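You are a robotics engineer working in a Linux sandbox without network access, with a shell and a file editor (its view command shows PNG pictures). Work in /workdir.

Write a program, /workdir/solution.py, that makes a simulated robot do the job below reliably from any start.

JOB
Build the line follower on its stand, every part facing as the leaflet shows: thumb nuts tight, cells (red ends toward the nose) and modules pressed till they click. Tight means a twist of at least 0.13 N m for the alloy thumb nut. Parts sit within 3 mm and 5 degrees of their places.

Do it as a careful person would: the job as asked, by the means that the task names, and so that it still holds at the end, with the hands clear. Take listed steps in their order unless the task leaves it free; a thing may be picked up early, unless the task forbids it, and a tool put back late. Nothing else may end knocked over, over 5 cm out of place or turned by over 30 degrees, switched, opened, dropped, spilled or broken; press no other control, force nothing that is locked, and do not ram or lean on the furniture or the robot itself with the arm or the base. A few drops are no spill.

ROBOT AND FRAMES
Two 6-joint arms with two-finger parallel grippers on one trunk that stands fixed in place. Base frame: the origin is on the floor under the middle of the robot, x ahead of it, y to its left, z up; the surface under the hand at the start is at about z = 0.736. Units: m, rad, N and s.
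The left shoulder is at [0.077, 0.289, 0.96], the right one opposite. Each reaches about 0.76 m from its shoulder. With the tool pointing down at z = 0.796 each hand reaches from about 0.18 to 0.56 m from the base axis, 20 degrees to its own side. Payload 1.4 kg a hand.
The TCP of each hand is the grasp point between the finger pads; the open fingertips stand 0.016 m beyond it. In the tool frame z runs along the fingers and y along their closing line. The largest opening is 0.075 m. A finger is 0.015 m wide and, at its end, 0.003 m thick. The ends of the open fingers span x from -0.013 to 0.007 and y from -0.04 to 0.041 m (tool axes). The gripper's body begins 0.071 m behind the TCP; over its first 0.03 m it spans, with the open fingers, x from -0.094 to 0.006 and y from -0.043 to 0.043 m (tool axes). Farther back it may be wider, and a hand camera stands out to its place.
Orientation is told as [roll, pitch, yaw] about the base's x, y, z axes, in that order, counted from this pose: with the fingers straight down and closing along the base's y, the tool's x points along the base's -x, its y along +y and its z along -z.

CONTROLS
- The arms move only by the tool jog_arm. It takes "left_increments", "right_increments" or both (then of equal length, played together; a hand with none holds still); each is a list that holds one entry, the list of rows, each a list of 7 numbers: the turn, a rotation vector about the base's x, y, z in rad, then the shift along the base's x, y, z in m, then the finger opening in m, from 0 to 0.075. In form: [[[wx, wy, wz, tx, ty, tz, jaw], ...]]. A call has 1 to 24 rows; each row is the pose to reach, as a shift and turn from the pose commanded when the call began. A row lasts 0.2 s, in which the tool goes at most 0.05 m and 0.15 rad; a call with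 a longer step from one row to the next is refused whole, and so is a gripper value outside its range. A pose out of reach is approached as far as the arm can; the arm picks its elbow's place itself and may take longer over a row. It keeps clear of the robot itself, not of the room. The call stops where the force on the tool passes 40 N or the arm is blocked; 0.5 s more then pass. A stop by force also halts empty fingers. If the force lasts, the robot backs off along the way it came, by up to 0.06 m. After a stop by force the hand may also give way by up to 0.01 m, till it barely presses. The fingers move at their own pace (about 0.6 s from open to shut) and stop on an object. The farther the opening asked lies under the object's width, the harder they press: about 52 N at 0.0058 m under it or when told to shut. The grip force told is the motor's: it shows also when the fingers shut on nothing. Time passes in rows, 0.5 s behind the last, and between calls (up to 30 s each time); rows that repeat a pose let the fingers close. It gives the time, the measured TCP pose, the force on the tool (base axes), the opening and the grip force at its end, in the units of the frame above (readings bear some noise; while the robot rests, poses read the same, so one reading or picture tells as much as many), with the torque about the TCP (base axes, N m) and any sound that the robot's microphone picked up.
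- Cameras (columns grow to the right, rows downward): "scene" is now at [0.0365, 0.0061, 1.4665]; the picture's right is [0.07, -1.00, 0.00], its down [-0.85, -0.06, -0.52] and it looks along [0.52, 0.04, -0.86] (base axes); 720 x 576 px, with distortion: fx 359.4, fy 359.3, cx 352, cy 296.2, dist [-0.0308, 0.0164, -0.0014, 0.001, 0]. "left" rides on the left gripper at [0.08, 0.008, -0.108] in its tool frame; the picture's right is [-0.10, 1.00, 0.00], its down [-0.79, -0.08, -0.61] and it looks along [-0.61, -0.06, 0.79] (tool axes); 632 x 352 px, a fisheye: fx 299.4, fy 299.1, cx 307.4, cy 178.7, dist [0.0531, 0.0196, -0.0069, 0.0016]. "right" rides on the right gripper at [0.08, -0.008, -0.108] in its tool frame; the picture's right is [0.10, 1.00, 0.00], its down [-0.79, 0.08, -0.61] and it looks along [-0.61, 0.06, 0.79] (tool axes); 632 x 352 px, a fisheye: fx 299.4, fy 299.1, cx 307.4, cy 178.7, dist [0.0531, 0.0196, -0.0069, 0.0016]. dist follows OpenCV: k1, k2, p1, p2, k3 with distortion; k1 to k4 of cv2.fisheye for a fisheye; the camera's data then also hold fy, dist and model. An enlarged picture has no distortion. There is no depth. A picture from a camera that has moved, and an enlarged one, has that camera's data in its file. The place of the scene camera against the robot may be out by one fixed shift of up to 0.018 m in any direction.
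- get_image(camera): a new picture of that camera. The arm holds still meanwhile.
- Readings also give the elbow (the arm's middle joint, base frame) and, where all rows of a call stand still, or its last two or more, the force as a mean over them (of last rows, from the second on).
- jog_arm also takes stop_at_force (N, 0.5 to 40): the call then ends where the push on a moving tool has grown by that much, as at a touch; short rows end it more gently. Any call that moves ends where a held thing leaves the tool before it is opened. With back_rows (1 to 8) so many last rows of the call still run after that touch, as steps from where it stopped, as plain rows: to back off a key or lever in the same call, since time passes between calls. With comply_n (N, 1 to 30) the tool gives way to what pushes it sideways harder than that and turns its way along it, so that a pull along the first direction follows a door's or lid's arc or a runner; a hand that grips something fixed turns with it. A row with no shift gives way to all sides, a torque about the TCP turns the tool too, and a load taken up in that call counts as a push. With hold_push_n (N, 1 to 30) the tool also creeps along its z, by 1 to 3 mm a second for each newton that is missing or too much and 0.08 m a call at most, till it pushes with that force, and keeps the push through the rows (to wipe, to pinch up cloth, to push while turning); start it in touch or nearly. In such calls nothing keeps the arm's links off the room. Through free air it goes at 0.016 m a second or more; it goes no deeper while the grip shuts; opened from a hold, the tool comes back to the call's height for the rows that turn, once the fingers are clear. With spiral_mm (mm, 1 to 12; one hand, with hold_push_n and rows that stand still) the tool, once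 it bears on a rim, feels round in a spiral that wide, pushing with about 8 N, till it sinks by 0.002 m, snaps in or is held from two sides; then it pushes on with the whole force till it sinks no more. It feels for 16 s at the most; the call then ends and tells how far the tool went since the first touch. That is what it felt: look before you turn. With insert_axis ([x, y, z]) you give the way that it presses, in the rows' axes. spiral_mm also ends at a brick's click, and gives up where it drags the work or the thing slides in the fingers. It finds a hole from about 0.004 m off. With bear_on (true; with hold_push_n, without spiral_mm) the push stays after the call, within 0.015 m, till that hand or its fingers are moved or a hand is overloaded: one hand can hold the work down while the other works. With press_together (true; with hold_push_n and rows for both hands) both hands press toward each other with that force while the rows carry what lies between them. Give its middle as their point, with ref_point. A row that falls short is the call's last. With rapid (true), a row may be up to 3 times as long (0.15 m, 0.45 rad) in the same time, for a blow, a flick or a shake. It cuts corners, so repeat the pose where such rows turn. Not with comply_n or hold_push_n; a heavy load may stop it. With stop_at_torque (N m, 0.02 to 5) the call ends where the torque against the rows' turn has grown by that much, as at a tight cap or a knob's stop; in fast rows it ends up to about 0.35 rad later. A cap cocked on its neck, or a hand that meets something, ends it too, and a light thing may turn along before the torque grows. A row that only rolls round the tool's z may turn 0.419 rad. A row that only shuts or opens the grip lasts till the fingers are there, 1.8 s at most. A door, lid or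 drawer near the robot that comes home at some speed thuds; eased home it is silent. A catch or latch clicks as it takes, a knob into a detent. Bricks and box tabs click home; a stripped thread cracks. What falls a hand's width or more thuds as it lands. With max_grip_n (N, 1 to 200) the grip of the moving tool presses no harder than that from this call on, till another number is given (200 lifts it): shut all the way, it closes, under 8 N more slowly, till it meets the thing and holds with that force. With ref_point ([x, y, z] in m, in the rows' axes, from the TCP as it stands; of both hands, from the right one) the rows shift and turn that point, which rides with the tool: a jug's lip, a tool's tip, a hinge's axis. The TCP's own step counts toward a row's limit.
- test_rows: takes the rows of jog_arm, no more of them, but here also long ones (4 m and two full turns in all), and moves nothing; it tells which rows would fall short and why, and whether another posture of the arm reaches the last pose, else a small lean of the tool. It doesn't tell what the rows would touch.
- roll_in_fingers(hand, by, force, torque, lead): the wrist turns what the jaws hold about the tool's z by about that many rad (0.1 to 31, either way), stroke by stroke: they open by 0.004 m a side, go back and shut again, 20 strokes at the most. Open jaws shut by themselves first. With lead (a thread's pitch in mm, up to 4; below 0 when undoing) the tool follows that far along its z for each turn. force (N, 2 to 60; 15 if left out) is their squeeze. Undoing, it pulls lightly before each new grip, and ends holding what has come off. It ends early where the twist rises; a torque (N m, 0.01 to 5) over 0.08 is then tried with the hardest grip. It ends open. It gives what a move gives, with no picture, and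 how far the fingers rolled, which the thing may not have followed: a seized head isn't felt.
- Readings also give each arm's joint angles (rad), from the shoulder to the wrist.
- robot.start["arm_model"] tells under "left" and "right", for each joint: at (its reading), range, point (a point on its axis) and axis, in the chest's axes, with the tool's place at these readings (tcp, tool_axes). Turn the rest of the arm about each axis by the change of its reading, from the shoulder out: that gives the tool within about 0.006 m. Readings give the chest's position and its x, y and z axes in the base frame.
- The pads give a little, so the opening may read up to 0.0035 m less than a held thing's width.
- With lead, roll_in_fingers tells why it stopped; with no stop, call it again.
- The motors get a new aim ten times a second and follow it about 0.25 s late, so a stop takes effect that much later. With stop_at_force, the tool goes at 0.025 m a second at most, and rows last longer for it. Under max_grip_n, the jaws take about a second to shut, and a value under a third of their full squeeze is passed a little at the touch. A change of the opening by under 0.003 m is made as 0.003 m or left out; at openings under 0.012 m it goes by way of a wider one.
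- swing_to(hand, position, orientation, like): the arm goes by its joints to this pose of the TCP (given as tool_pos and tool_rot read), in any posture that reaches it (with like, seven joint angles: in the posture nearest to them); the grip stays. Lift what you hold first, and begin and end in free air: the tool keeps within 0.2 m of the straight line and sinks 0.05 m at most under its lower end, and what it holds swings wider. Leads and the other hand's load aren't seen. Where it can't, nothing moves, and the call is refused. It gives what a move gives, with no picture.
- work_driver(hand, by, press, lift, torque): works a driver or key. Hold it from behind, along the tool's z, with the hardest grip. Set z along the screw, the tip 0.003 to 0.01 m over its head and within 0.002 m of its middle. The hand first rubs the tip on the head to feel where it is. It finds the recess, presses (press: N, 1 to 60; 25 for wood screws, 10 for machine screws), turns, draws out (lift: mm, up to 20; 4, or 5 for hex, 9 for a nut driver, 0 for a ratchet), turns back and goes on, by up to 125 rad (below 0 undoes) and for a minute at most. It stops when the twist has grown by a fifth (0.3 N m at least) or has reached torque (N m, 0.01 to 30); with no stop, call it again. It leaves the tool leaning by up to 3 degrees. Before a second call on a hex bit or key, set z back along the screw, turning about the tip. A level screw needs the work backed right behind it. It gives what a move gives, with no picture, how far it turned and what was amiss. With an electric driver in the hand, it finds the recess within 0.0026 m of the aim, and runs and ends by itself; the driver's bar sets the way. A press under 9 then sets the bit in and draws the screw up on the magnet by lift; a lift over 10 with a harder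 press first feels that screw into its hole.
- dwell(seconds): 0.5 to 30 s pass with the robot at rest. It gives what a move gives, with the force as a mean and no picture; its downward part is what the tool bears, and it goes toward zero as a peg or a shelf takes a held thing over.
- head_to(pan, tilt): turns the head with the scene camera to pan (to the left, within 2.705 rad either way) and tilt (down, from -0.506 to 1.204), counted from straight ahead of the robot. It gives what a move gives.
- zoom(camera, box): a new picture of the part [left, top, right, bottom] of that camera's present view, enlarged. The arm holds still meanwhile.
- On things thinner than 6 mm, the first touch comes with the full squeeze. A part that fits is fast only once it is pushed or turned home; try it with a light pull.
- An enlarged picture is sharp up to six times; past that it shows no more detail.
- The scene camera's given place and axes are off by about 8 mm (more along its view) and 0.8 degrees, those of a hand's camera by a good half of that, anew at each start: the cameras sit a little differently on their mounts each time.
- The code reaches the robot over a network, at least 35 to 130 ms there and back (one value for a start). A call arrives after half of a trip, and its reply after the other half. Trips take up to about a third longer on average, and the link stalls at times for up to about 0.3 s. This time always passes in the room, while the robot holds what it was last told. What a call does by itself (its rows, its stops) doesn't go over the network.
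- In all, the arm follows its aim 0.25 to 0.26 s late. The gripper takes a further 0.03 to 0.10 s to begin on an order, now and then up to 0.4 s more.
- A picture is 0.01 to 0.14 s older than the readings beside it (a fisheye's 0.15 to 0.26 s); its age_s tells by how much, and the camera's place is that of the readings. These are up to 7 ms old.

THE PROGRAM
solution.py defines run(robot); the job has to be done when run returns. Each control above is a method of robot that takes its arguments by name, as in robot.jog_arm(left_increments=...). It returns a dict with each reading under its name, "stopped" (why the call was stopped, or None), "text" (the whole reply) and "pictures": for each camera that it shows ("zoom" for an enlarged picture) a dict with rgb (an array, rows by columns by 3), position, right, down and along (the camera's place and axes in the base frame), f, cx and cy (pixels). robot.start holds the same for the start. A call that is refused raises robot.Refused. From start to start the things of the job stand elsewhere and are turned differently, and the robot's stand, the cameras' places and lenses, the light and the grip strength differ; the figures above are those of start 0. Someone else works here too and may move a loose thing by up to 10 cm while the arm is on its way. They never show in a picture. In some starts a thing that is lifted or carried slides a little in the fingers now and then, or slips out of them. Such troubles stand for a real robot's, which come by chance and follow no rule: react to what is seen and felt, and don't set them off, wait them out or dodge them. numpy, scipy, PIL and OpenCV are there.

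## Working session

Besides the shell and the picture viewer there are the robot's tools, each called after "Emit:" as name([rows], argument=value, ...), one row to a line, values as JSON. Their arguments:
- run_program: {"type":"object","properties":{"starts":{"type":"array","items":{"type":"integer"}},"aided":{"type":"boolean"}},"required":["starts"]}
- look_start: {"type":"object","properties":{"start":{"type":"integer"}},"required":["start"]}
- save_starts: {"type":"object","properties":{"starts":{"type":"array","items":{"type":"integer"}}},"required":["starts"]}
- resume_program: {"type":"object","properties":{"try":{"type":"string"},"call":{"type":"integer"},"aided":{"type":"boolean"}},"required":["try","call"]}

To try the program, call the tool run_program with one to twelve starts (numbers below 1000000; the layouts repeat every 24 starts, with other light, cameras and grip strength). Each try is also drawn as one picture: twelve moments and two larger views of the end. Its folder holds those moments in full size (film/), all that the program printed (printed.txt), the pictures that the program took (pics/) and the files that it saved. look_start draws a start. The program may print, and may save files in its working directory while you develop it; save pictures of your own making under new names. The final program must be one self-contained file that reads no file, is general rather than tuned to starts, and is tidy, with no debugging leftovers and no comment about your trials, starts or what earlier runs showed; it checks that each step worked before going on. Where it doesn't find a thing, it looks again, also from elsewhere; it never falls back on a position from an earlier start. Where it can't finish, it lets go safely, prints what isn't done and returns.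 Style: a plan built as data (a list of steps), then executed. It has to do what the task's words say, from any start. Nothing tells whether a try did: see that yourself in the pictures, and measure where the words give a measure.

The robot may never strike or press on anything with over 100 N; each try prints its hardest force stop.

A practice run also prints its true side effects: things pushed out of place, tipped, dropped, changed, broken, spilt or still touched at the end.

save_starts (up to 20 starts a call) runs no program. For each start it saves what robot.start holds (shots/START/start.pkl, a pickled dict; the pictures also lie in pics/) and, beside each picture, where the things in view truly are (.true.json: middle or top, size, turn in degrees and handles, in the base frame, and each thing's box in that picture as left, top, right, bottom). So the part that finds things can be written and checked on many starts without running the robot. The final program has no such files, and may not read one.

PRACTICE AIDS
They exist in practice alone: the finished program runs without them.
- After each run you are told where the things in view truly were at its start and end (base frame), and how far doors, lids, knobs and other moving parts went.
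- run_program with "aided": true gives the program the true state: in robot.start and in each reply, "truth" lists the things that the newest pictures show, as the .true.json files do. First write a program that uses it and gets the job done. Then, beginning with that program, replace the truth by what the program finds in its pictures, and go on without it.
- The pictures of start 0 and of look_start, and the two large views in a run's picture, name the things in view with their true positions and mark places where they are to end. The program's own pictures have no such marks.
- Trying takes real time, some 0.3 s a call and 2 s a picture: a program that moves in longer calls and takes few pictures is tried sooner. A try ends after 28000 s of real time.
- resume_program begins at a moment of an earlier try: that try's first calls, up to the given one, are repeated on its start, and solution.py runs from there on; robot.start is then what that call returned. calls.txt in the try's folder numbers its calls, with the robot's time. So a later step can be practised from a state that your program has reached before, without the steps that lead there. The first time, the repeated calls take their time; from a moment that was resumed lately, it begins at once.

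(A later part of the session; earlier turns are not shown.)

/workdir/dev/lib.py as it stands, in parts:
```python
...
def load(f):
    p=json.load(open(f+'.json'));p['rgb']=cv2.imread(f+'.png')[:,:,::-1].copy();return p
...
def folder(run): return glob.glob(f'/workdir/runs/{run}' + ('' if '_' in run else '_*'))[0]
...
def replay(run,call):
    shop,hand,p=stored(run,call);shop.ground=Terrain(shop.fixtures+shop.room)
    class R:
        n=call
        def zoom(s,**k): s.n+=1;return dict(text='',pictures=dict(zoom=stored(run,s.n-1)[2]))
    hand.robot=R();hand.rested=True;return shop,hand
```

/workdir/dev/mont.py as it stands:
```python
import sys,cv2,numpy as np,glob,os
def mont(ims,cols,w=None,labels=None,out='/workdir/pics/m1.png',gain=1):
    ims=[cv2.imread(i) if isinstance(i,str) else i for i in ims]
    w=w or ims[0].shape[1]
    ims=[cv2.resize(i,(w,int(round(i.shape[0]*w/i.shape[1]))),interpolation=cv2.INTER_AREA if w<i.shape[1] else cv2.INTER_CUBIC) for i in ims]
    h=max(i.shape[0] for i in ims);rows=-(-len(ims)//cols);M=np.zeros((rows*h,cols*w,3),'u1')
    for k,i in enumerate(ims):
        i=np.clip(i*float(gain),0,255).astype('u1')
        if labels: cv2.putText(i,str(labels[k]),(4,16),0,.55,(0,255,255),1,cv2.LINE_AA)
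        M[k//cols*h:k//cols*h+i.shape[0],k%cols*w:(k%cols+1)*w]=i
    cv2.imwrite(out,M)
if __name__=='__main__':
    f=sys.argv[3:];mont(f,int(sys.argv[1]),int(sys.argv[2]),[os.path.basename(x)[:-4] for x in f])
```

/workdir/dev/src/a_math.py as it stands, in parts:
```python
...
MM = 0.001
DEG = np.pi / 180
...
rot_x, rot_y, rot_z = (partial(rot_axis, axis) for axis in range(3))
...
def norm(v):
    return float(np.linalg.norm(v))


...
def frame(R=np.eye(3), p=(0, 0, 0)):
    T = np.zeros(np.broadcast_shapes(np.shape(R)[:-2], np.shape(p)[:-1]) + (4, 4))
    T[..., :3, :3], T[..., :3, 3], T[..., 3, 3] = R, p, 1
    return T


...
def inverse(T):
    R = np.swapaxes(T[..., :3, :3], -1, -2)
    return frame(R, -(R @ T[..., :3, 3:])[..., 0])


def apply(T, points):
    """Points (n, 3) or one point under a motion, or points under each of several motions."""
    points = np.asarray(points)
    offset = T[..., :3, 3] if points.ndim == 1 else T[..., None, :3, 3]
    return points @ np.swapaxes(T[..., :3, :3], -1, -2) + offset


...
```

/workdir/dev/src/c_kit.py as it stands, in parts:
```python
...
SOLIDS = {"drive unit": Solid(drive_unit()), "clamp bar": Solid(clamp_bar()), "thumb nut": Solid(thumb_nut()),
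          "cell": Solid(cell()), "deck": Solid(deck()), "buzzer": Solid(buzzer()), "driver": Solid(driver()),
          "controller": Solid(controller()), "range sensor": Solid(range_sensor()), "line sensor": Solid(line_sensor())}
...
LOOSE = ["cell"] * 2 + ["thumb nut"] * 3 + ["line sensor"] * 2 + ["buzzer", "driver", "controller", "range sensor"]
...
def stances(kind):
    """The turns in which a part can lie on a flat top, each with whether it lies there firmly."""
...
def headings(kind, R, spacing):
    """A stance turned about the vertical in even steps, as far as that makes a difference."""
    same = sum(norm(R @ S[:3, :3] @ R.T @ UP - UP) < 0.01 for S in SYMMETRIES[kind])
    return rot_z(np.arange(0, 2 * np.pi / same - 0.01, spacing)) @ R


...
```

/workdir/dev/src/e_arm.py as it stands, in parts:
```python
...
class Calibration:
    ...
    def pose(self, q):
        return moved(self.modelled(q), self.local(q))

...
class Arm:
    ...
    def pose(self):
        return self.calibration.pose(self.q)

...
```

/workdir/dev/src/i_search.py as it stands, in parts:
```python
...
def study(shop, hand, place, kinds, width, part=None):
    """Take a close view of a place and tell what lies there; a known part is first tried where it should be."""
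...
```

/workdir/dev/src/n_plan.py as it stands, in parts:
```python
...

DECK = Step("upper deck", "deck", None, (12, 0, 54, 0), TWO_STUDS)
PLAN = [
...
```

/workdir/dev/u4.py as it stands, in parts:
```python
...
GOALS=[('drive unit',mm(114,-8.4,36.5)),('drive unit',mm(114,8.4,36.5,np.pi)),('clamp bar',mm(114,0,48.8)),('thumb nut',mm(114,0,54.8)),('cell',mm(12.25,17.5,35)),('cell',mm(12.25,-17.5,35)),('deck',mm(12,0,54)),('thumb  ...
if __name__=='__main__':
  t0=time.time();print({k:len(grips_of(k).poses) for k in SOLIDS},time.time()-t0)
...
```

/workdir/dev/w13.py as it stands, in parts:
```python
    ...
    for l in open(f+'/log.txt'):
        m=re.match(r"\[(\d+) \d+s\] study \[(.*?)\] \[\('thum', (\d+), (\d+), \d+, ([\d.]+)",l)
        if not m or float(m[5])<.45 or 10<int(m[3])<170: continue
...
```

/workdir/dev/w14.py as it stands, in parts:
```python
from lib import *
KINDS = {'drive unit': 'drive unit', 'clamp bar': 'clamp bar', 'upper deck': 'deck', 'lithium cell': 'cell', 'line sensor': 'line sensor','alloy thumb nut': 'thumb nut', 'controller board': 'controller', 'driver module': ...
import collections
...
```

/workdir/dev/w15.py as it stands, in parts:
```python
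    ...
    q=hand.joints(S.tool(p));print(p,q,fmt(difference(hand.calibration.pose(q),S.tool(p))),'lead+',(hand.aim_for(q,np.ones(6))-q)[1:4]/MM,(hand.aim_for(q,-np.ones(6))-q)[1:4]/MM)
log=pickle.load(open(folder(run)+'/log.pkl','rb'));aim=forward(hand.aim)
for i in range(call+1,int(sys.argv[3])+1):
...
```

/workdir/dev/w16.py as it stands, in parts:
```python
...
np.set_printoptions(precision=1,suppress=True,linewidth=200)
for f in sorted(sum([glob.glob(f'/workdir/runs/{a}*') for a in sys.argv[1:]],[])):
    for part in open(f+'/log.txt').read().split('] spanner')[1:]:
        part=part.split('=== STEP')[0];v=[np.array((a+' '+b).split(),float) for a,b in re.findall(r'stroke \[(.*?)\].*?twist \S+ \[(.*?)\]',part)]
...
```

View /workdir/pics/m1.png

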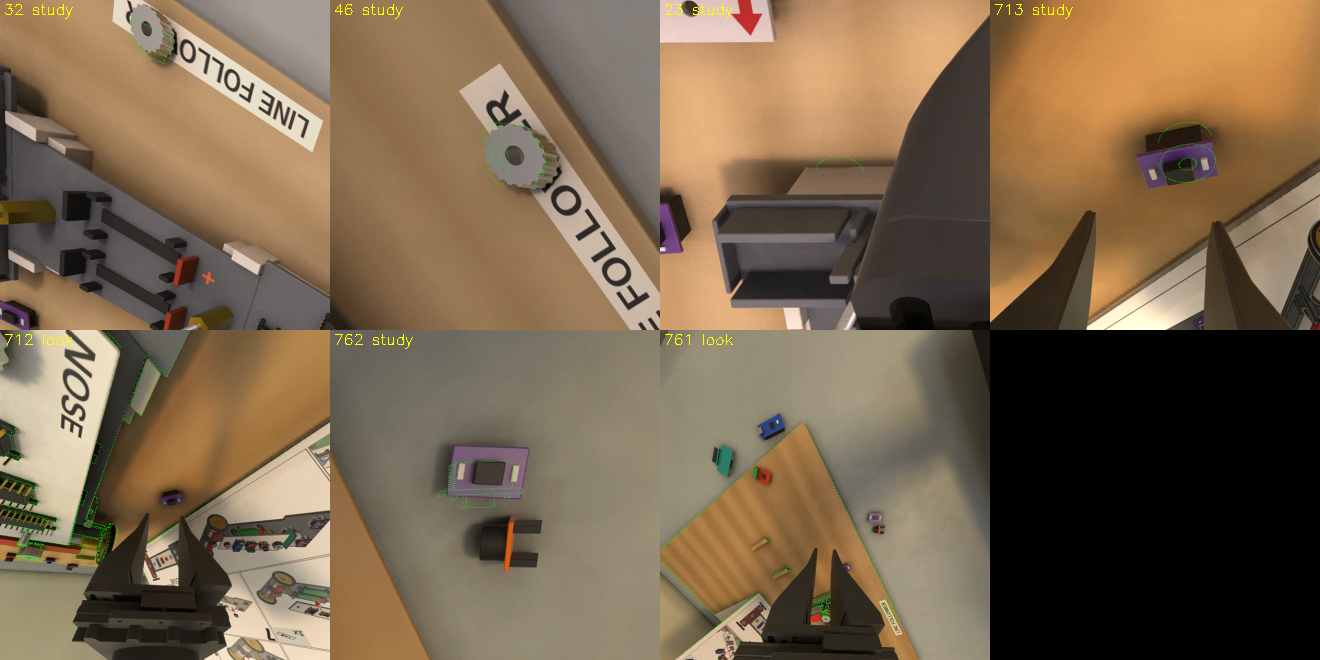

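```bash
cd /workdir/dev; sed -n '/^class Fit/,$p' src/d_vision.py; grep -n "label\|LABEL" src/*.py; sed -n '/^SYMMETRIES/,$p' src/c_kit.py | head -75; cat pk.py
```

```text
class Fit:
    motion: np.ndarray
    certainty: np.ndarray
    match: float
    support: float

    @property
    def worth(self):
        """The length of outline that was found, less a share of what was not."""
        return self.support * (1.4 - 0.4 / max(self.match, 0.05))


def fit_edges(views, bodies, others, pivot, prior, reaches=(12, 5, 3), start=None, spacing=6):
    """The rigid motion of the bodies that lays their edges on those of the pictures.

    The prior is the inverse covariance of that motion as a twist about the pivot.
    """
    total = np.eye(4) if start is None else start
    result = Fit(total, prior, 0.0, 0.0)
    for reach in reaches:
        placed = shifted(bodies, total)
        seen = []
        for view in views:
            line = outline(view, placed, others, spacing * (1.5 if reach > 8 else 1))
            if len(line.points):
                seen.append((view, line, *edges_near(view, line, reach), apply(inverse(total), line.points)))
        if not seen:
            break
        for width in np.geomspace(0.7 * reach, max(0.2 * reach, 0.9), 5):
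            normal, pull, found, expected = prior.copy(), -prior @ twist_of(total, pivot), 0.0, 0.0
            here = apply(total, pivot)
            for view, line, offsets, likeness, original in seen:
                points = apply(total, original)
                travelled = np.sum((view.project(points) - line.pixels) * line.normals, axis=1)
                widths = np.hypot(width, line.blurs)
                misses, worth = pick_edges(offsets, likeness, travelled, widths)
                rows = sensitivity(view, points, line.normals, here)
                weights = line.weights * worth / np.maximum(widths, 1.0) ** 2
                normal += rows.T @ (rows * weights[:, None])
                pull += rows.T @ (weights * misses)
                worth = pick_edges(offsets, likeness, travelled, np.hypot(2.5, line.blurs))[1]
                found += line.weights @ np.minimum(1.5 * worth, 1)
                expected += line.weights.sum()
            total = motion(np.linalg.solve(normal, pull), here) @ total
            result = Fit(total, normal, found / expected, found)
    return result


def slopes(image):
    """Softly clipped gradients of a picture of tones, six channels."""
    both = np.dstack([cv2.Sobel(image, cv2.CV_32F, 1, 0), cv2.Sobel(image, cv2.CV_32F, 0, 1)]) / 4
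    return both / (np.sqrt(np.sum(both ** 2, axis=2, keepdims=True)) + 0.12)


def search_shift(view, bodies, others, reach, rolls=(0.0,), scale=4, count=1):
    """The best few turns of the scene about the camera that lay an outline on the picture."""
    line = outline(view, bodies, others, 1.5 * scale)
    if not len(line.points):
        return []
    small = cv2.resize(view.smooth(0.4 * scale), None, fx=1 / scale, fy=1 / scale, interpolation=cv2.INTER_AREA)
    margin = int(reach / scale) + 1
    field_ = np.pad(slopes(tones(small, view.level)), ((margin + 20,) * 2, (margin + 20,) * 2, (0, 0)))
    middle = np.average(line.pixels, axis=0, weights=line.weights)
    steps = line.steps * (line.weights / np.linalg.norm(line.steps, axis=1))[:, None]
    found = []
    for roll in rolls:
        spin = rot_z(roll)[:2, :2]
        at = np.round(((line.pixels - middle) @ spin.T + middle + 0.5) / scale - 0.5).astype(int)
        at = np.clip(at, -20, np.array(small.shape[1::-1]) + 19)
        normals = line.normals @ spin.T
        low, size = at.min(0), np.ptp(at, axis=0) + 1
        stencil = np.zeros((size[1], size[0], 6), np.float32)
        np.add.at(stencil, (at[:, 1] - low[1], at[:, 0] - low[0]), np.c_[steps * normals[:, :1], steps * normals[:, 1:]])
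        window = field_[low[1] + 20:low[1] + 20 + size[1] + 2 * margin, low[0] + 20:low[0] + 20 + size[0] + 2 * margin]
        score = sum(cv2.matchTemplate(np.ascontiguousarray(window[..., k:k + 3]),
                                      np.ascontiguousarray(stencil[..., k:k + 3]), cv2.TM_CCORR) for k in (0, 3))
        peaks = np.argwhere(score == cv2.dilate(score, np.ones((5, 5))))
        for row, column in peaks[np.argsort(-score[tuple(peaks.T)])[:count]]:
            old, new = view.rays(np.array([middle, middle + scale * (np.array([column, row]) - margin)]))
            turn = frame(rot_between(old, new) @ rot(unit(old) * roll))
            found.append((score[row, column] / line.weights.sum(), view.pose @ turn @ inverse(view.pose)))
    return sorted(found, key=lambda item: -item[0])[:count]


src/g_sight.py:56:        count, labels = cv2.connectedComponents(odd)
src/g_sight.py:59:        for label in range(1, count):
src/g_sight.py:60:            patch = labels == label
SYMMETRIES = {kind: spins(2, 1) for kind in SOLIDS} | {
    "thumb nut": spins(2, 24), "cell": spins(0, 36), "drive unit": spins(1, 36),
    "line sensor": spins(2, 2), "buzzer": spins(2, 2),
    "clamp bar": np.vstack([spins(2, 2), spins(2, 2) @ frame(rot_y(np.pi), (0, 0, 0.006))])}


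def overturned(kind, pose):
    """The poses in which a part looks almost the same: a nut's collar shows little."""
    return [pose @ frame(rot_x(np.pi), (0, 0, 0.012))] if kind == "thumb nut" else []


@cache
def stances(kind):
    """The turns in which a part can lie on a flat top, each with whether it lies there firmly."""
    solid = SOLIDS[kind]
    masses = [ConvexHull(piece.corners).volume for piece in solid.pieces]
    corners = solid.corners - np.average([piece.corners.mean(0) for piece in solid.pieces], axis=0, weights=masses)
    around = rot_z(np.arange(24) * np.pi / 12)
    slack = (0.12 if len(SYMMETRIES[kind]) > 4 else 0.01) * MM
    downs, found = [], []
    for down in sorted(ConvexHull(corners).equations[:, :3], key=lambda down: np.max(corners @ down)):
        R = rot_between(down, -UP)
        heights = [-np.min(corners @ R.T @ (around @ rot_x(tip)[2]).T, axis=0).max() for tip in np.arange(21) * DEG]
        known = any(np.max(SYMMETRIES[kind][:, :3, :3] @ other @ down) > np.cos(9 * DEG) for other in downs)
        if not known and min(heights[:9]) > heights[0] - slack:
            downs.append(down)
            found.append((R, min(heights) > heights[0] - slack))
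    return found


def headings(kind, R, spacing):
    """A stance turned about the vertical in even steps, as far as that makes a difference."""
    same = sum(norm(R @ S[:3, :3] @ R.T @ UP - UP) < 0.01 for S in SYMMETRIES[kind])
    return rot_z(np.arange(0, 2 * np.pi / same - 0.01, spacing)) @ R


def settled(kind, R):
    """The turn that a part takes on when it is left to itself on a flat top."""
    ups = np.array([S[:3, :3] @ stance[2] for stance, _ in stances(kind) for S in SYMMETRIES[kind]])
    return rot_between(R @ ups[np.argmax(ups @ R[2])], UP) @ R


# Sections of a finger: z, the span of x, and the span of y outward from the pad (tool axes).
FINGER = [(16, -4.5, 3, 0.5, 2.3), (14.7, -6, 6.2, -0.05, 2.75), (-12, -28, 6.2, 0.45, 7.55),
          (-26.3, -40, 6.4, 1.5, 13.35), (-47.7, -62.7, 6.6, 2.8, 22.1), (-53.8, -86, 6.6, 3.75, 24.8),
          (-62.8, -93.6, 6.6, 5, 24.6)]


def gripper(opening):
    """The fingers and the body of a hand; only the front of the fingers has edges to be fitted."""
    def ring(side, z, x0, x1, y0, y1):
        return [(x, side * (y + opening / MM / 2), z) for x, y in ((x0, y0), (x1, y0), (x1, y1), (x0, y1))]
    return Solid([Piece(np.array(ring(side, *a) + ring(side, *b)) * MM, "finger", edges=b[0] > -50)
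                  for side in SIDES for a, b in zip(FINGER, FINGER[1:])]
                 + [block(-45, 0, 96, 96, -100, -58, "finger", edges=False),
                    block(-44, 0, 62, 62, -200, -100, "finger", edges=False)])


def dumps(state):
    import io
    class P(pickle.Pickler):
        def persistent_id(s, o):
            if o is REC: return 'robot'
            if isinstance(o, Terrain): return 'terrain'
            if isinstance(o, Solid):
                for k, v in dict(SOLIDS, CHASSIS=CHASSIS, BENCH=BENCH, WALLS=WALLS, PLINTH=PLINTH).items():
                    if o is v: return k
                return float(2 * (abs(o.corners[0, 1]) - FINGER[0][3] * MM))
    f = io.BytesIO(); P(f).dump(state); return f.getvalue()
def loads(f):
    class U(pickle.Unpickler):
        def persistent_load(s, k): return gripper(k) if isinstance(k, float) else globals().get('REC') if k == 'robot' else None if k == 'terrain' else SOLIDS.get(k) or globals()[k]
        def find_class(s, m, n): return globals()[n] if n in globals() and isinstance(globals()[n], type) and not m.startswith('numpy') else super().find_class(m, n)
    return U(f).load()
```

```bash
cd /workdir/dev; sed -n '/^SOLIDS/,/^CHASSIS/p' src/c_kit.py | head -40;  sed -n '/^BENCH/,/^RESTS/p' src/c_kit.py; sed -n '30,60p' lib.py; sed -n '1,75p' src/g_room.py; python - <<'E'
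from lib import *
for k in SOLIDS: print(k,[(round(np.degrees(np.arccos(R[2,2]))),f,len(headings(k,R,15*DEG))) for R,f in stances(k)])
E
```

```text
SOLIDS = {"drive unit": Solid(drive_unit()), "clamp bar": Solid(clamp_bar()), "thumb nut": Solid(thumb_nut()),
          "cell": Solid(cell()), "deck": Solid(deck()), "buzzer": Solid(buzzer()), "driver": Solid(driver()),
          "controller": Solid(controller()), "range sensor": Solid(range_sensor()), "line sensor": Solid(line_sensor())}
BENCH, CHASSIS = Solid(bench()), Solid(chassis())

# The parts that wait on rests of the bench, and where the rests hold them.
RESTS = [("drive unit", shift(-0.2171, 0.0504, 0.0325)), ("drive unit", shift(-0.3171, 0.0504, 0.0325)),
         ("clamp bar", shift(-0.394, -0.020, 0.012)), ("deck", shift(0.2712, 0.065, 0.012))]


LOOSE = ["cell"] * 2 + ["thumb nut"] * 3 + ["line sensor"] * 2 + ["buzzer", "driver", "controller", "range sensor"]
WEIGHTS = {"drive unit": 0.7, "cell": 0.45, "deck": 0.35}


def spins(axis, count):
    return frame(rot_axis(axis, np.arange(count) * 2 * np.pi / count))


# The motions that leave a part looking and working the same.
SYMMETRIES = {kind: spins(2, 1) for kind in SOLIDS} | {
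    "thumb nut": spins(2, 24), "cell": spins(0, 36), "drive unit": spins(1, 36),
    "line sensor": spins(2, 2), "buzzer": spins(2, 2),
    "clamp bar": np.vstack([spins(2, 2), spins(2, 2) @ frame(rot_y(np.pi), (0, 0, 0.006))])}


def overturned(kind, pose):
    """The poses in which a part looks almost the same: a nut's collar shows little."""
    return [pose @ frame(rot_x(np.pi), (0, 0, 0.012))] if kind == "thumb nut" else []


@cache
def stances(kind):
    """The turns in which a part can lie on a flat top, each with whether it lies there firmly."""
    solid = SOLIDS[kind]
    masses = [ConvexHull(piece.corners).volume for piece in solid.pieces]
    corners = solid.corners - np.average([piece.corners.mean(0) for piece in solid.pieces], axis=0, weights=masses)
    around = rot_z(np.arange(24) * np.pi / 12)
    slack = (0.12 if len(SYMMETRIES[kind]) > 4 else 0.01) * MM
    downs, found = [], []
    for down in sorted(ConvexHull(corners).equations[:, :3], key=lambda down: np.max(corners @ down)):
BENCH, CHASSIS = Solid(bench()), Solid(chassis())

# The parts that wait on rests of the bench, and where the rests hold them.
RESTS = [("drive unit", shift(-0.2171, 0.0504, 0.0325)), ("drive unit", shift(-0.3171, 0.0504, 0.0325)),
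IDLE_FRICTION = np.array([4.5, 6, 5, 8, 10, 10]) * 1e-3; LOAD_FRICTION=.14; SAG=np.full(6,.035)
def folder(run): return glob.glob(f'/workdir/runs/{run}' + ('' if '_' in run else '_*'))[0]
def stored(run,call):
    shop,hand,p=loads(open(f'{folder(run)}/v{call:04d}.pkl','rb'));p['rgb']=cv2.imdecode(p['rgb'],1)[:,:,::-1].copy();return shop,hand,p
def replay(run,call):
    shop,hand,p=stored(run,call);shop.ground=Terrain(shop.fixtures+shop.room)
    class R:
        n=call
        def zoom(s,**k): s.n+=1;return dict(text='',pictures=dict(zoom=stored(run,s.n-1)[2]))
    hand.robot=R();hand.rested=True;return shop,hand
# ----------------------------------------------------------------------------
# Keeping clear: a map of heights, and the bulk of a hand and its arm
# ----------------------------------------------------------------------------

WALLS = Solid([block(0, 440, 1400, 120, -12, 1200, "white", edges=False),
               *[block(660 * side, 0, 100, 1200, -12, 1200, "white", edges=False) for side in SIDES]])
PLINTH = Solid([block(-100, 0, 500, 920, 0, 895, "black", edges=False)])


class Terrain:
    """The heights of bodies on a grid of one millimetre."""

    CORNER, CELLS = np.array([-0.7, -0.6]), np.array([1400, 1050])

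    def __init__(self, bodies, ground=None):
        heights = np.full(self.CELLS, TABLE, np.float32) if ground is None else ground.widened(0).copy()
        for solid, pose in bodies:
            cells = (apply(pose, solid.corners)[:, :2] - self.CORNER) / MM
            normals = solid.planes[:, :3] @ pose[:3, :3].T + [0, 0, 1e-9]
            offsets = solid.planes[:, 3] + normals @ pose[:3, 3] + 0.3 * MM * np.hypot(*normals.T[:2])
            for k in range(len(solid.pieces)):
                own = cells[solid.corner_at[k]:solid.corner_at[k + 1]]
                low, high = (np.clip(end, 0, self.CELLS).astype(int) for end in (own.min(0), own.max(0) + 2))
                x, y = np.ogrid[low[0]:high[0], low[1]:high[1]]
                x, y, top, bottom = x * MM + self.CORNER[0], y * MM + self.CORNER[1], np.inf, -np.inf
                for face in range(solid.plane_at[k], solid.plane_at[k + 1]):
                    level = (offsets[face] - normals[face, 0] * x - normals[face, 1] * y) / normals[face, 2]
                    if normals[face, 2] > 0:
                        top = np.minimum(top, level)
                    else:
                        bottom = np.maximum(bottom, level)
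                patch = heights[low[0]:high[0], low[1]:high[1]]
                patch[:] = np.maximum(patch, np.where(top >= bottom, top, TABLE))
        self.maps = {0: heights}

    def widened(self, spread):
        """The map with every body grown sideways by so many millimetres."""
        if spread not in self.maps:
            shape = cv2.MORPH_ELLIPSE if 1 < spread < 8 else cv2.MORPH_RECT
            self.maps[spread] = cv2.dilate(self.maps[0], cv2.getStructuringElement(shape, (2 * spread + 1,) * 2))
        return self.maps[spread]

    def height(self, points, spread=0):
        x, y = (np.clip((points[..., k] - self.CORNER[k]) / MM + 0.5, 0, self.CELLS[k] - 1).astype(int) for k in (0, 1))
        return self.widened(spread)[x, y]

    def clearance(self, points, spread=0):
        """How far the lowest of some points (..., n, 3) stays above the map."""
        return np.min(points[..., 2] - self.height(points, spread), axis=-1)


def finger_points(levels, across):
    """Points on the inner and the outer face of both fingers when they are shut."""
    sections = np.array(FINGER[::-1])
    points = []
    for z in levels:
        x0, x1, y0, y1 = (np.interp(z, sections[:, 0], sections[:, k]) for k in range(1, 5))
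        points += [(x, side * max(y, 0.01), z) for x in np.linspace(x0, x1, across) for y in (y0, y1) for side in SIDES]
    return np.array(points) * MM


def skin(solid, spacing):
    """Points spread over the corners and the long edges of a solid's pieces."""
    points = []
    for piece in solid.pieces:
        first, second = np.split(piece.corners, 2)
        for start, end in ((first, second), (first, np.roll(first, 1, 0)), (second, np.roll(second, 1, 0))):
            count = int(np.linalg.norm(end - start, axis=1).max() / spacing) + 2
            points.append(np.linspace(start, end, count).reshape(-1, 3))
    points = np.vstack(points)
    spread = points[np.unique(np.round(points / (0.7 * spacing)), axis=0, return_index=True)[1]]
    return np.vstack([solid.corners[ConvexHull(solid.corners).vertices], spread])


FINGERTIPS = finger_points((16, 14.7, 10.5, 6, 1, -5), 4)
drive unit [(90, np.True_, 1), (85, np.True_, 24), (90, np.True_, 1)]
clamp bar [(180, np.True_, 12), (90, np.True_, 12), (90, np.False_, 12)]
thumb nut [(180, np.True_, 1), (0, np.True_, 1), (43, np.False_, 24), (90, np.True_, 24)]
cell [(7, np.True_, 24), (90, np.True_, 1), (90, np.False_, 1)]
deck [(0, np.True_, 24), (180, np.True_, 24)]
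buzzer [(104, np.True_, 24), (104, np.True_, 24), (180, np.True_, 12), (0, np.True_, 12)]
driver [(158, np.True_, 24), (0, np.True_, 24), (104, np.True_, 24), (104, np.True_, 24), (90, np.False_, 24), (90, np.False_, 24), (65, np.True_, 24), (100, np.True_, 24), (90, np.False_, 24), (65, np.True_, 24)]
controller [(177, np.True_, 24), (0, np.True_, 24), (145, np.False_, 24), (145, np.False_, 24), (89, np.True_, 24), (89, np.True_, 24)]
range sensor [(90, np.True_, 24), (99, np.True_, 24), (168, np.True_, 24), (0, np.True_, 24), (44, np.False_, 24), (44, np.False_, 24), (90, np.False_, 24), (90, np.False_, 24)]
line sensor [(180, np.True_, 12), (138, np.True_, 24), (0, np.True_, 12), (82, np.True_, 24), (71, np.True_, 24)]
```

```bash
cd /workdir/dev; sed -n '/^def bench/,/^$/p;/^def thumb_nut/,/^$/p;/^def drive_unit/,/^$/p' src/c_kit.py; sed -n '/^COLOURS/,/}/p' src/*.py; sed -n '/^def tones/,/^$/p;/^def trace/,/^    return/p' src/d_vision.py
```

```text
def bench():
    """The board with all that is fixed to it."""
    middle, size = (BOARD_LOW + BOARD_HIGH) / 2 / MM, (BOARD_HIGH - BOARD_LOW) / MM
    pieces = [block(*middle, *size, -12, 0, "wood"), block(0, 7, 1260, 785, -40, -12, "table", edges=False),
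              leaflet(), block(1, -114, 120, 16, 0, 0.3, "white"),
              block(-72, 0, 76, 80, 0, PLATE - 4, "cream"), block(98, 0, 64, 80, 0, PLATE - 4, "cream")]
    for side in SIDES:
        pieces += [block(x, 39.8 * side, 17.4, 6.4, 0, 27.8, "cream") for x in (-52.9, 84.7)]
        pieces += [block(-394, -20 + 22 * side, 32, 7.8, 0, 12, "wood"), block(271.2 + 40 * side, 65, 8, 44, 0, 12, "wood")]
        pieces += [block(x + 15.7 * side, 24.8, 6.6, 43, 0, 26.7, "cream") for x in (-317.1, -217.1)]
        pieces += [block(x, -70 + 11.1 * side, 6, 2.8, 0, 6.2, "cream") for x in (-338.5, -298.5, -228.5, -188.5)]
    return pieces + [block(x, 24.8, 31, 43, 0, 20, "cream") for x in (-317.1, -217.1)]

def drive_unit():
    """Its origin is on the axis at the motor's inner end; the wheel lies toward -y."""
    return [rod("y", 0, 0, 12.3, -4.5, 0, "black"), rod("y", 0, 0, 12.3, -30.4, -4.5, "white"),
            rod("y", 0, 0, 12.3, -50.6, -30.4, "yellow"), rod("y", 0, 0, 2, -57.5, -50.6, "steel", sides=8, edges=False),
            rod("y", 0, 0, 30.05, -61.5, -57.5, "black", sides=36, taper=0.962),
            rod("y", 0, 0, 30.05, -61.5, -65.5, "black", sides=36, taper=0.962),
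            rod("y", 0, 0, 25, -65.52, -57.48, "yellow", sides=36)]

def thumb_nut():
    return [rod("z", 0, 0, 8.75, 3, 12, "steel"), rod("z", 0, 0, 5.55, 0, 3, "steel"),
            rod("z", 0, 0, 2.75, -0.02, 12.02, "bore", sides=16)]

COLOURS = {
    "wood": (170, 130, 92), "table": (128, 132, 136), "grey": (104, 107, 114),
    "black": (46, 46, 48), "red": (200, 48, 52), "pink": (240, 100, 100),
    "brass": (200, 150, 40), "steel": (195, 195, 198), "cream": (220, 208, 195),
    "white": (232, 226, 218), "purple": (108, 55, 165), "green": (55, 145, 60),
    "orange": (222, 98, 42), "blue": (38, 76, 160), "teal": (42, 150, 132),
    "yellow": (205, 155, 25), "bore": (70, 62, 55), "finger": (52, 48, 46), "maroon": (80, 18, 20),
}
def tones(light, level):
    """Log brightness and two hues: steps in these do not depend on the light's strength or cast."""
    return 0.5 * np.log(light.astype(np.float32) + np.float32(0.3 * level) ** 2) @ TONE_MIX.T

def trace(view, bodies, pixels):
    """Depth, expected colour, index and shininess of the nearest of the (solid, pose) bodies at these pixels."""
    rays = view.rays(pixels)
    depth = np.full(len(rays), 9.0)
    colour = np.tile(np.array(COLOURS["table"], float), (len(rays), 1))
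    rise, shiny, owner = np.ones(len(rays)), np.zeros(len(rays), bool), np.full(len(rays), -1)
    if not len(rays):
        return depth, colour, owner, shiny
    u, v = pixels.T.copy()
    for index, (solid, pose) in enumerate(bodies):
        to_camera = inverse(view.pose) @ pose
        local = apply(to_camera, solid.corners)
        starts = solid.corner_at[:-1]
        at = view.pixels(local)
        low, high = np.minimum.reduceat(at, starts), np.maximum.reduceat(at, starts)
        shown = (np.maximum.reduceat(local[:, 2], starts) > 0) & np.all(
            (high >= pixels.min(0)) & (low <= pixels.max(0)), axis=1)
        normals = solid.planes[:, :3] @ to_camera[:3, :3].T
        offsets = solid.planes[:, 3] + normals @ to_camera[:3, 3]
        upward = solid.planes[:, :3] @ pose[2, :3]
        for k in np.flatnonzero(shown):
            near = np.flatnonzero((u >= low[k, 0]) & (u <= high[k, 0]) & (v >= low[k, 1]) & (v <= high[k, 1]))
            if not len(near):
                continue
            faces = slice(solid.plane_at[k], solid.plane_at[k + 1])
            slope = normals[faces] @ rays[near].T + 1e-12
            reach = offsets[faces, None] / slope
            entries = np.where(slope < 0, reach, -np.inf)
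            entry = entries.max(0)
            hit = (entry < np.where(slope > 0, reach, np.inf).min(0)) & (entry > 0) & (entry < depth[near])
            face = entries[:, hit].argmax(0) + faces.start
            near = near[hit]
            depth[near], owner[near] = entry[hit], index
            colour[near], rise[near], shiny[near] = solid.face_colour[face], upward[face], solid.face_shiny[face]
    shade = 0.58 + 0.42 * np.clip(rise, -0.4, 1)
    mirror = shiny & (rise < 0.3)
    if mirror.any():
        spot = apply(view.pose, rays[mirror] * depth[mirror, None])
        on_board = over_board(spot)[:, None]
        colour[mirror] = np.where(on_board, COLOURS["wood"], COLOURS["table"])
        shade[mirror] = 0.72
    return depth, colour * shade[:, None], owner, shiny
```

```bash
cd /workdir/dev; cat > b1.py <<'E'
# benchmark of study() on stored spot views:  b1.py OUT part nparts runs...
from lib import *
import re
cv2.setNumThreads(1)
KINDS = {'drive unit': 'drive unit', 'clamp bar': 'clamp bar', 'upper deck': 'deck', 'lithium cell': 'cell', 'line sensor': 'line sensor','alloy thumb nut': 'thumb nut', 'controller board': 'controller', 'driver module': 'driver', 'buzzer module': 'buzzer', 'range sensor': 'range sensor'}
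def cases(runs):
    for f in sorted(sum([glob.glob(f'/workdir/runs/{a}*') for a in runs],[])):
        seen=[]
        for l in open(f+'/log.txt'):
            m=re.match(r"\[(\d+) \d+s\] study \[(.*?)\]",l)
            if not m: continue
            p=np.array(m[2].split(),float)
            if p[2] in (7,-5) and sum(norm(p-s)<12 for s in seen)<3: seen.append(p);yield f.split('/')[-1],int(m[1]),p*MM
LOGS={}
def one(r,n,place):
    if r not in LOGS: LOGS.clear();LOGS[r]=pickle.load(open(folder(r)+'/log.pkl','rb'))
    log=LOGS[r];shop,hand=replay(r,n)
    T=[e['truth'] for _,_,e,_ in log if e.get('truth')];g=lambda name:np.array(next(x for t in T for x in t if x['name']==name)['centre'])
    a=g('upper deck');v=a-g('clamp bar');R=rot_z(np.arctan2(v[1],v[0])-np.radians(7.28));true=frame(R,a-R@[.2712,.065,.0165])
    th=[(KINDS[x['name']],apply(inverse(true),np.array(x['centre'])),x.get('tilt',0),x['yaw']-np.degrees(np.arctan2(R[1,0],R[0,0]))) for x in log[n][2].get('truth',[]) if x['name'] in KINDS]
    shop.parts=[p for p in shop.parts if p.fitted or p.on_rest or norm(p.middle-place)>.08 or any(k==p.kind and norm(c-p.middle)<.008 for k,c,t,y in th)]
    th=[x for x in th if not any(p.kind==x[0] and norm(p.middle-x[1])<.012 for p in shop.parts)]
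    near=[x for x in th if norm((x[1]-place)[:2])<.012+.35*norm(SOLIDS[x[0]].high-SOLIDS[x[0]].low)]
    t0=time.time();f=study(shop,hand,place,sorted(set(LOOSE)|{p.kind for p in shop.lost}),.1);dt=time.time()-t0
    if f is None: return ('miss' if near else 'none'),near and near[0][0],0,0,dt
    m=apply(f.pose,SOLIDS[f.kind].middle);tilt=np.degrees(np.arccos(np.clip(f.pose[2,2],-1,1)))
    same=[x for x in th if x[0]==f.kind and norm(x[1]-m)<.008]
    res='false' if not same else 'hit' if f.kind in('cell','drive unit') or abs(same[0][2]-tilt)<12 else 'stance'
    return res,f.kind+'/%.0f'%tilt+('' if res=='hit' else '<%s'%[(x[0],x[2]) for x in near]),round(f.match,2),round(f.evidence/f.area,2),dt
if __name__=='__main__':
    out=open(sys.argv[1],'w')
    for r,n,place in list(cases(sys.argv[4:]))[int(sys.argv[2])::int(sys.argv[3])]:
        res=one(r,n,place);print(res[0],r,n,np.round(place/MM),*res[1:4],'%.1f'%res[4],file=out,flush=True)
E
cat > B <<'E'
#!/bin/bash
# B tag runs...
t=$1; shift; export OMP_NUM_THREADS=1 OPENBLAS_NUM_THREADS=1
python b1.py /tmp/b_$t.0 0 2 "$@" & python b1.py /tmp/b_$t.1 1 2 "$@"; wait; cat /tmp/b_$t.[01] | sort -k2,2 -k3,3n > /tmp/b_$t.txt
awk '{n[$1]++; t+=$NF} END{for(k in n) printf "%s %d  ",k,n[k]; print "time",t/NR}' /tmp/b_$t.txt
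E
chmod +x B; python -c "
from b1 import *
print(len(list(cases(['046','047']))))"; timeout 560 ./B old 047_start5[0138] 047_start6
```

```text
470
miss 21  none 160  hit 69  false 6  time 3.51484
```

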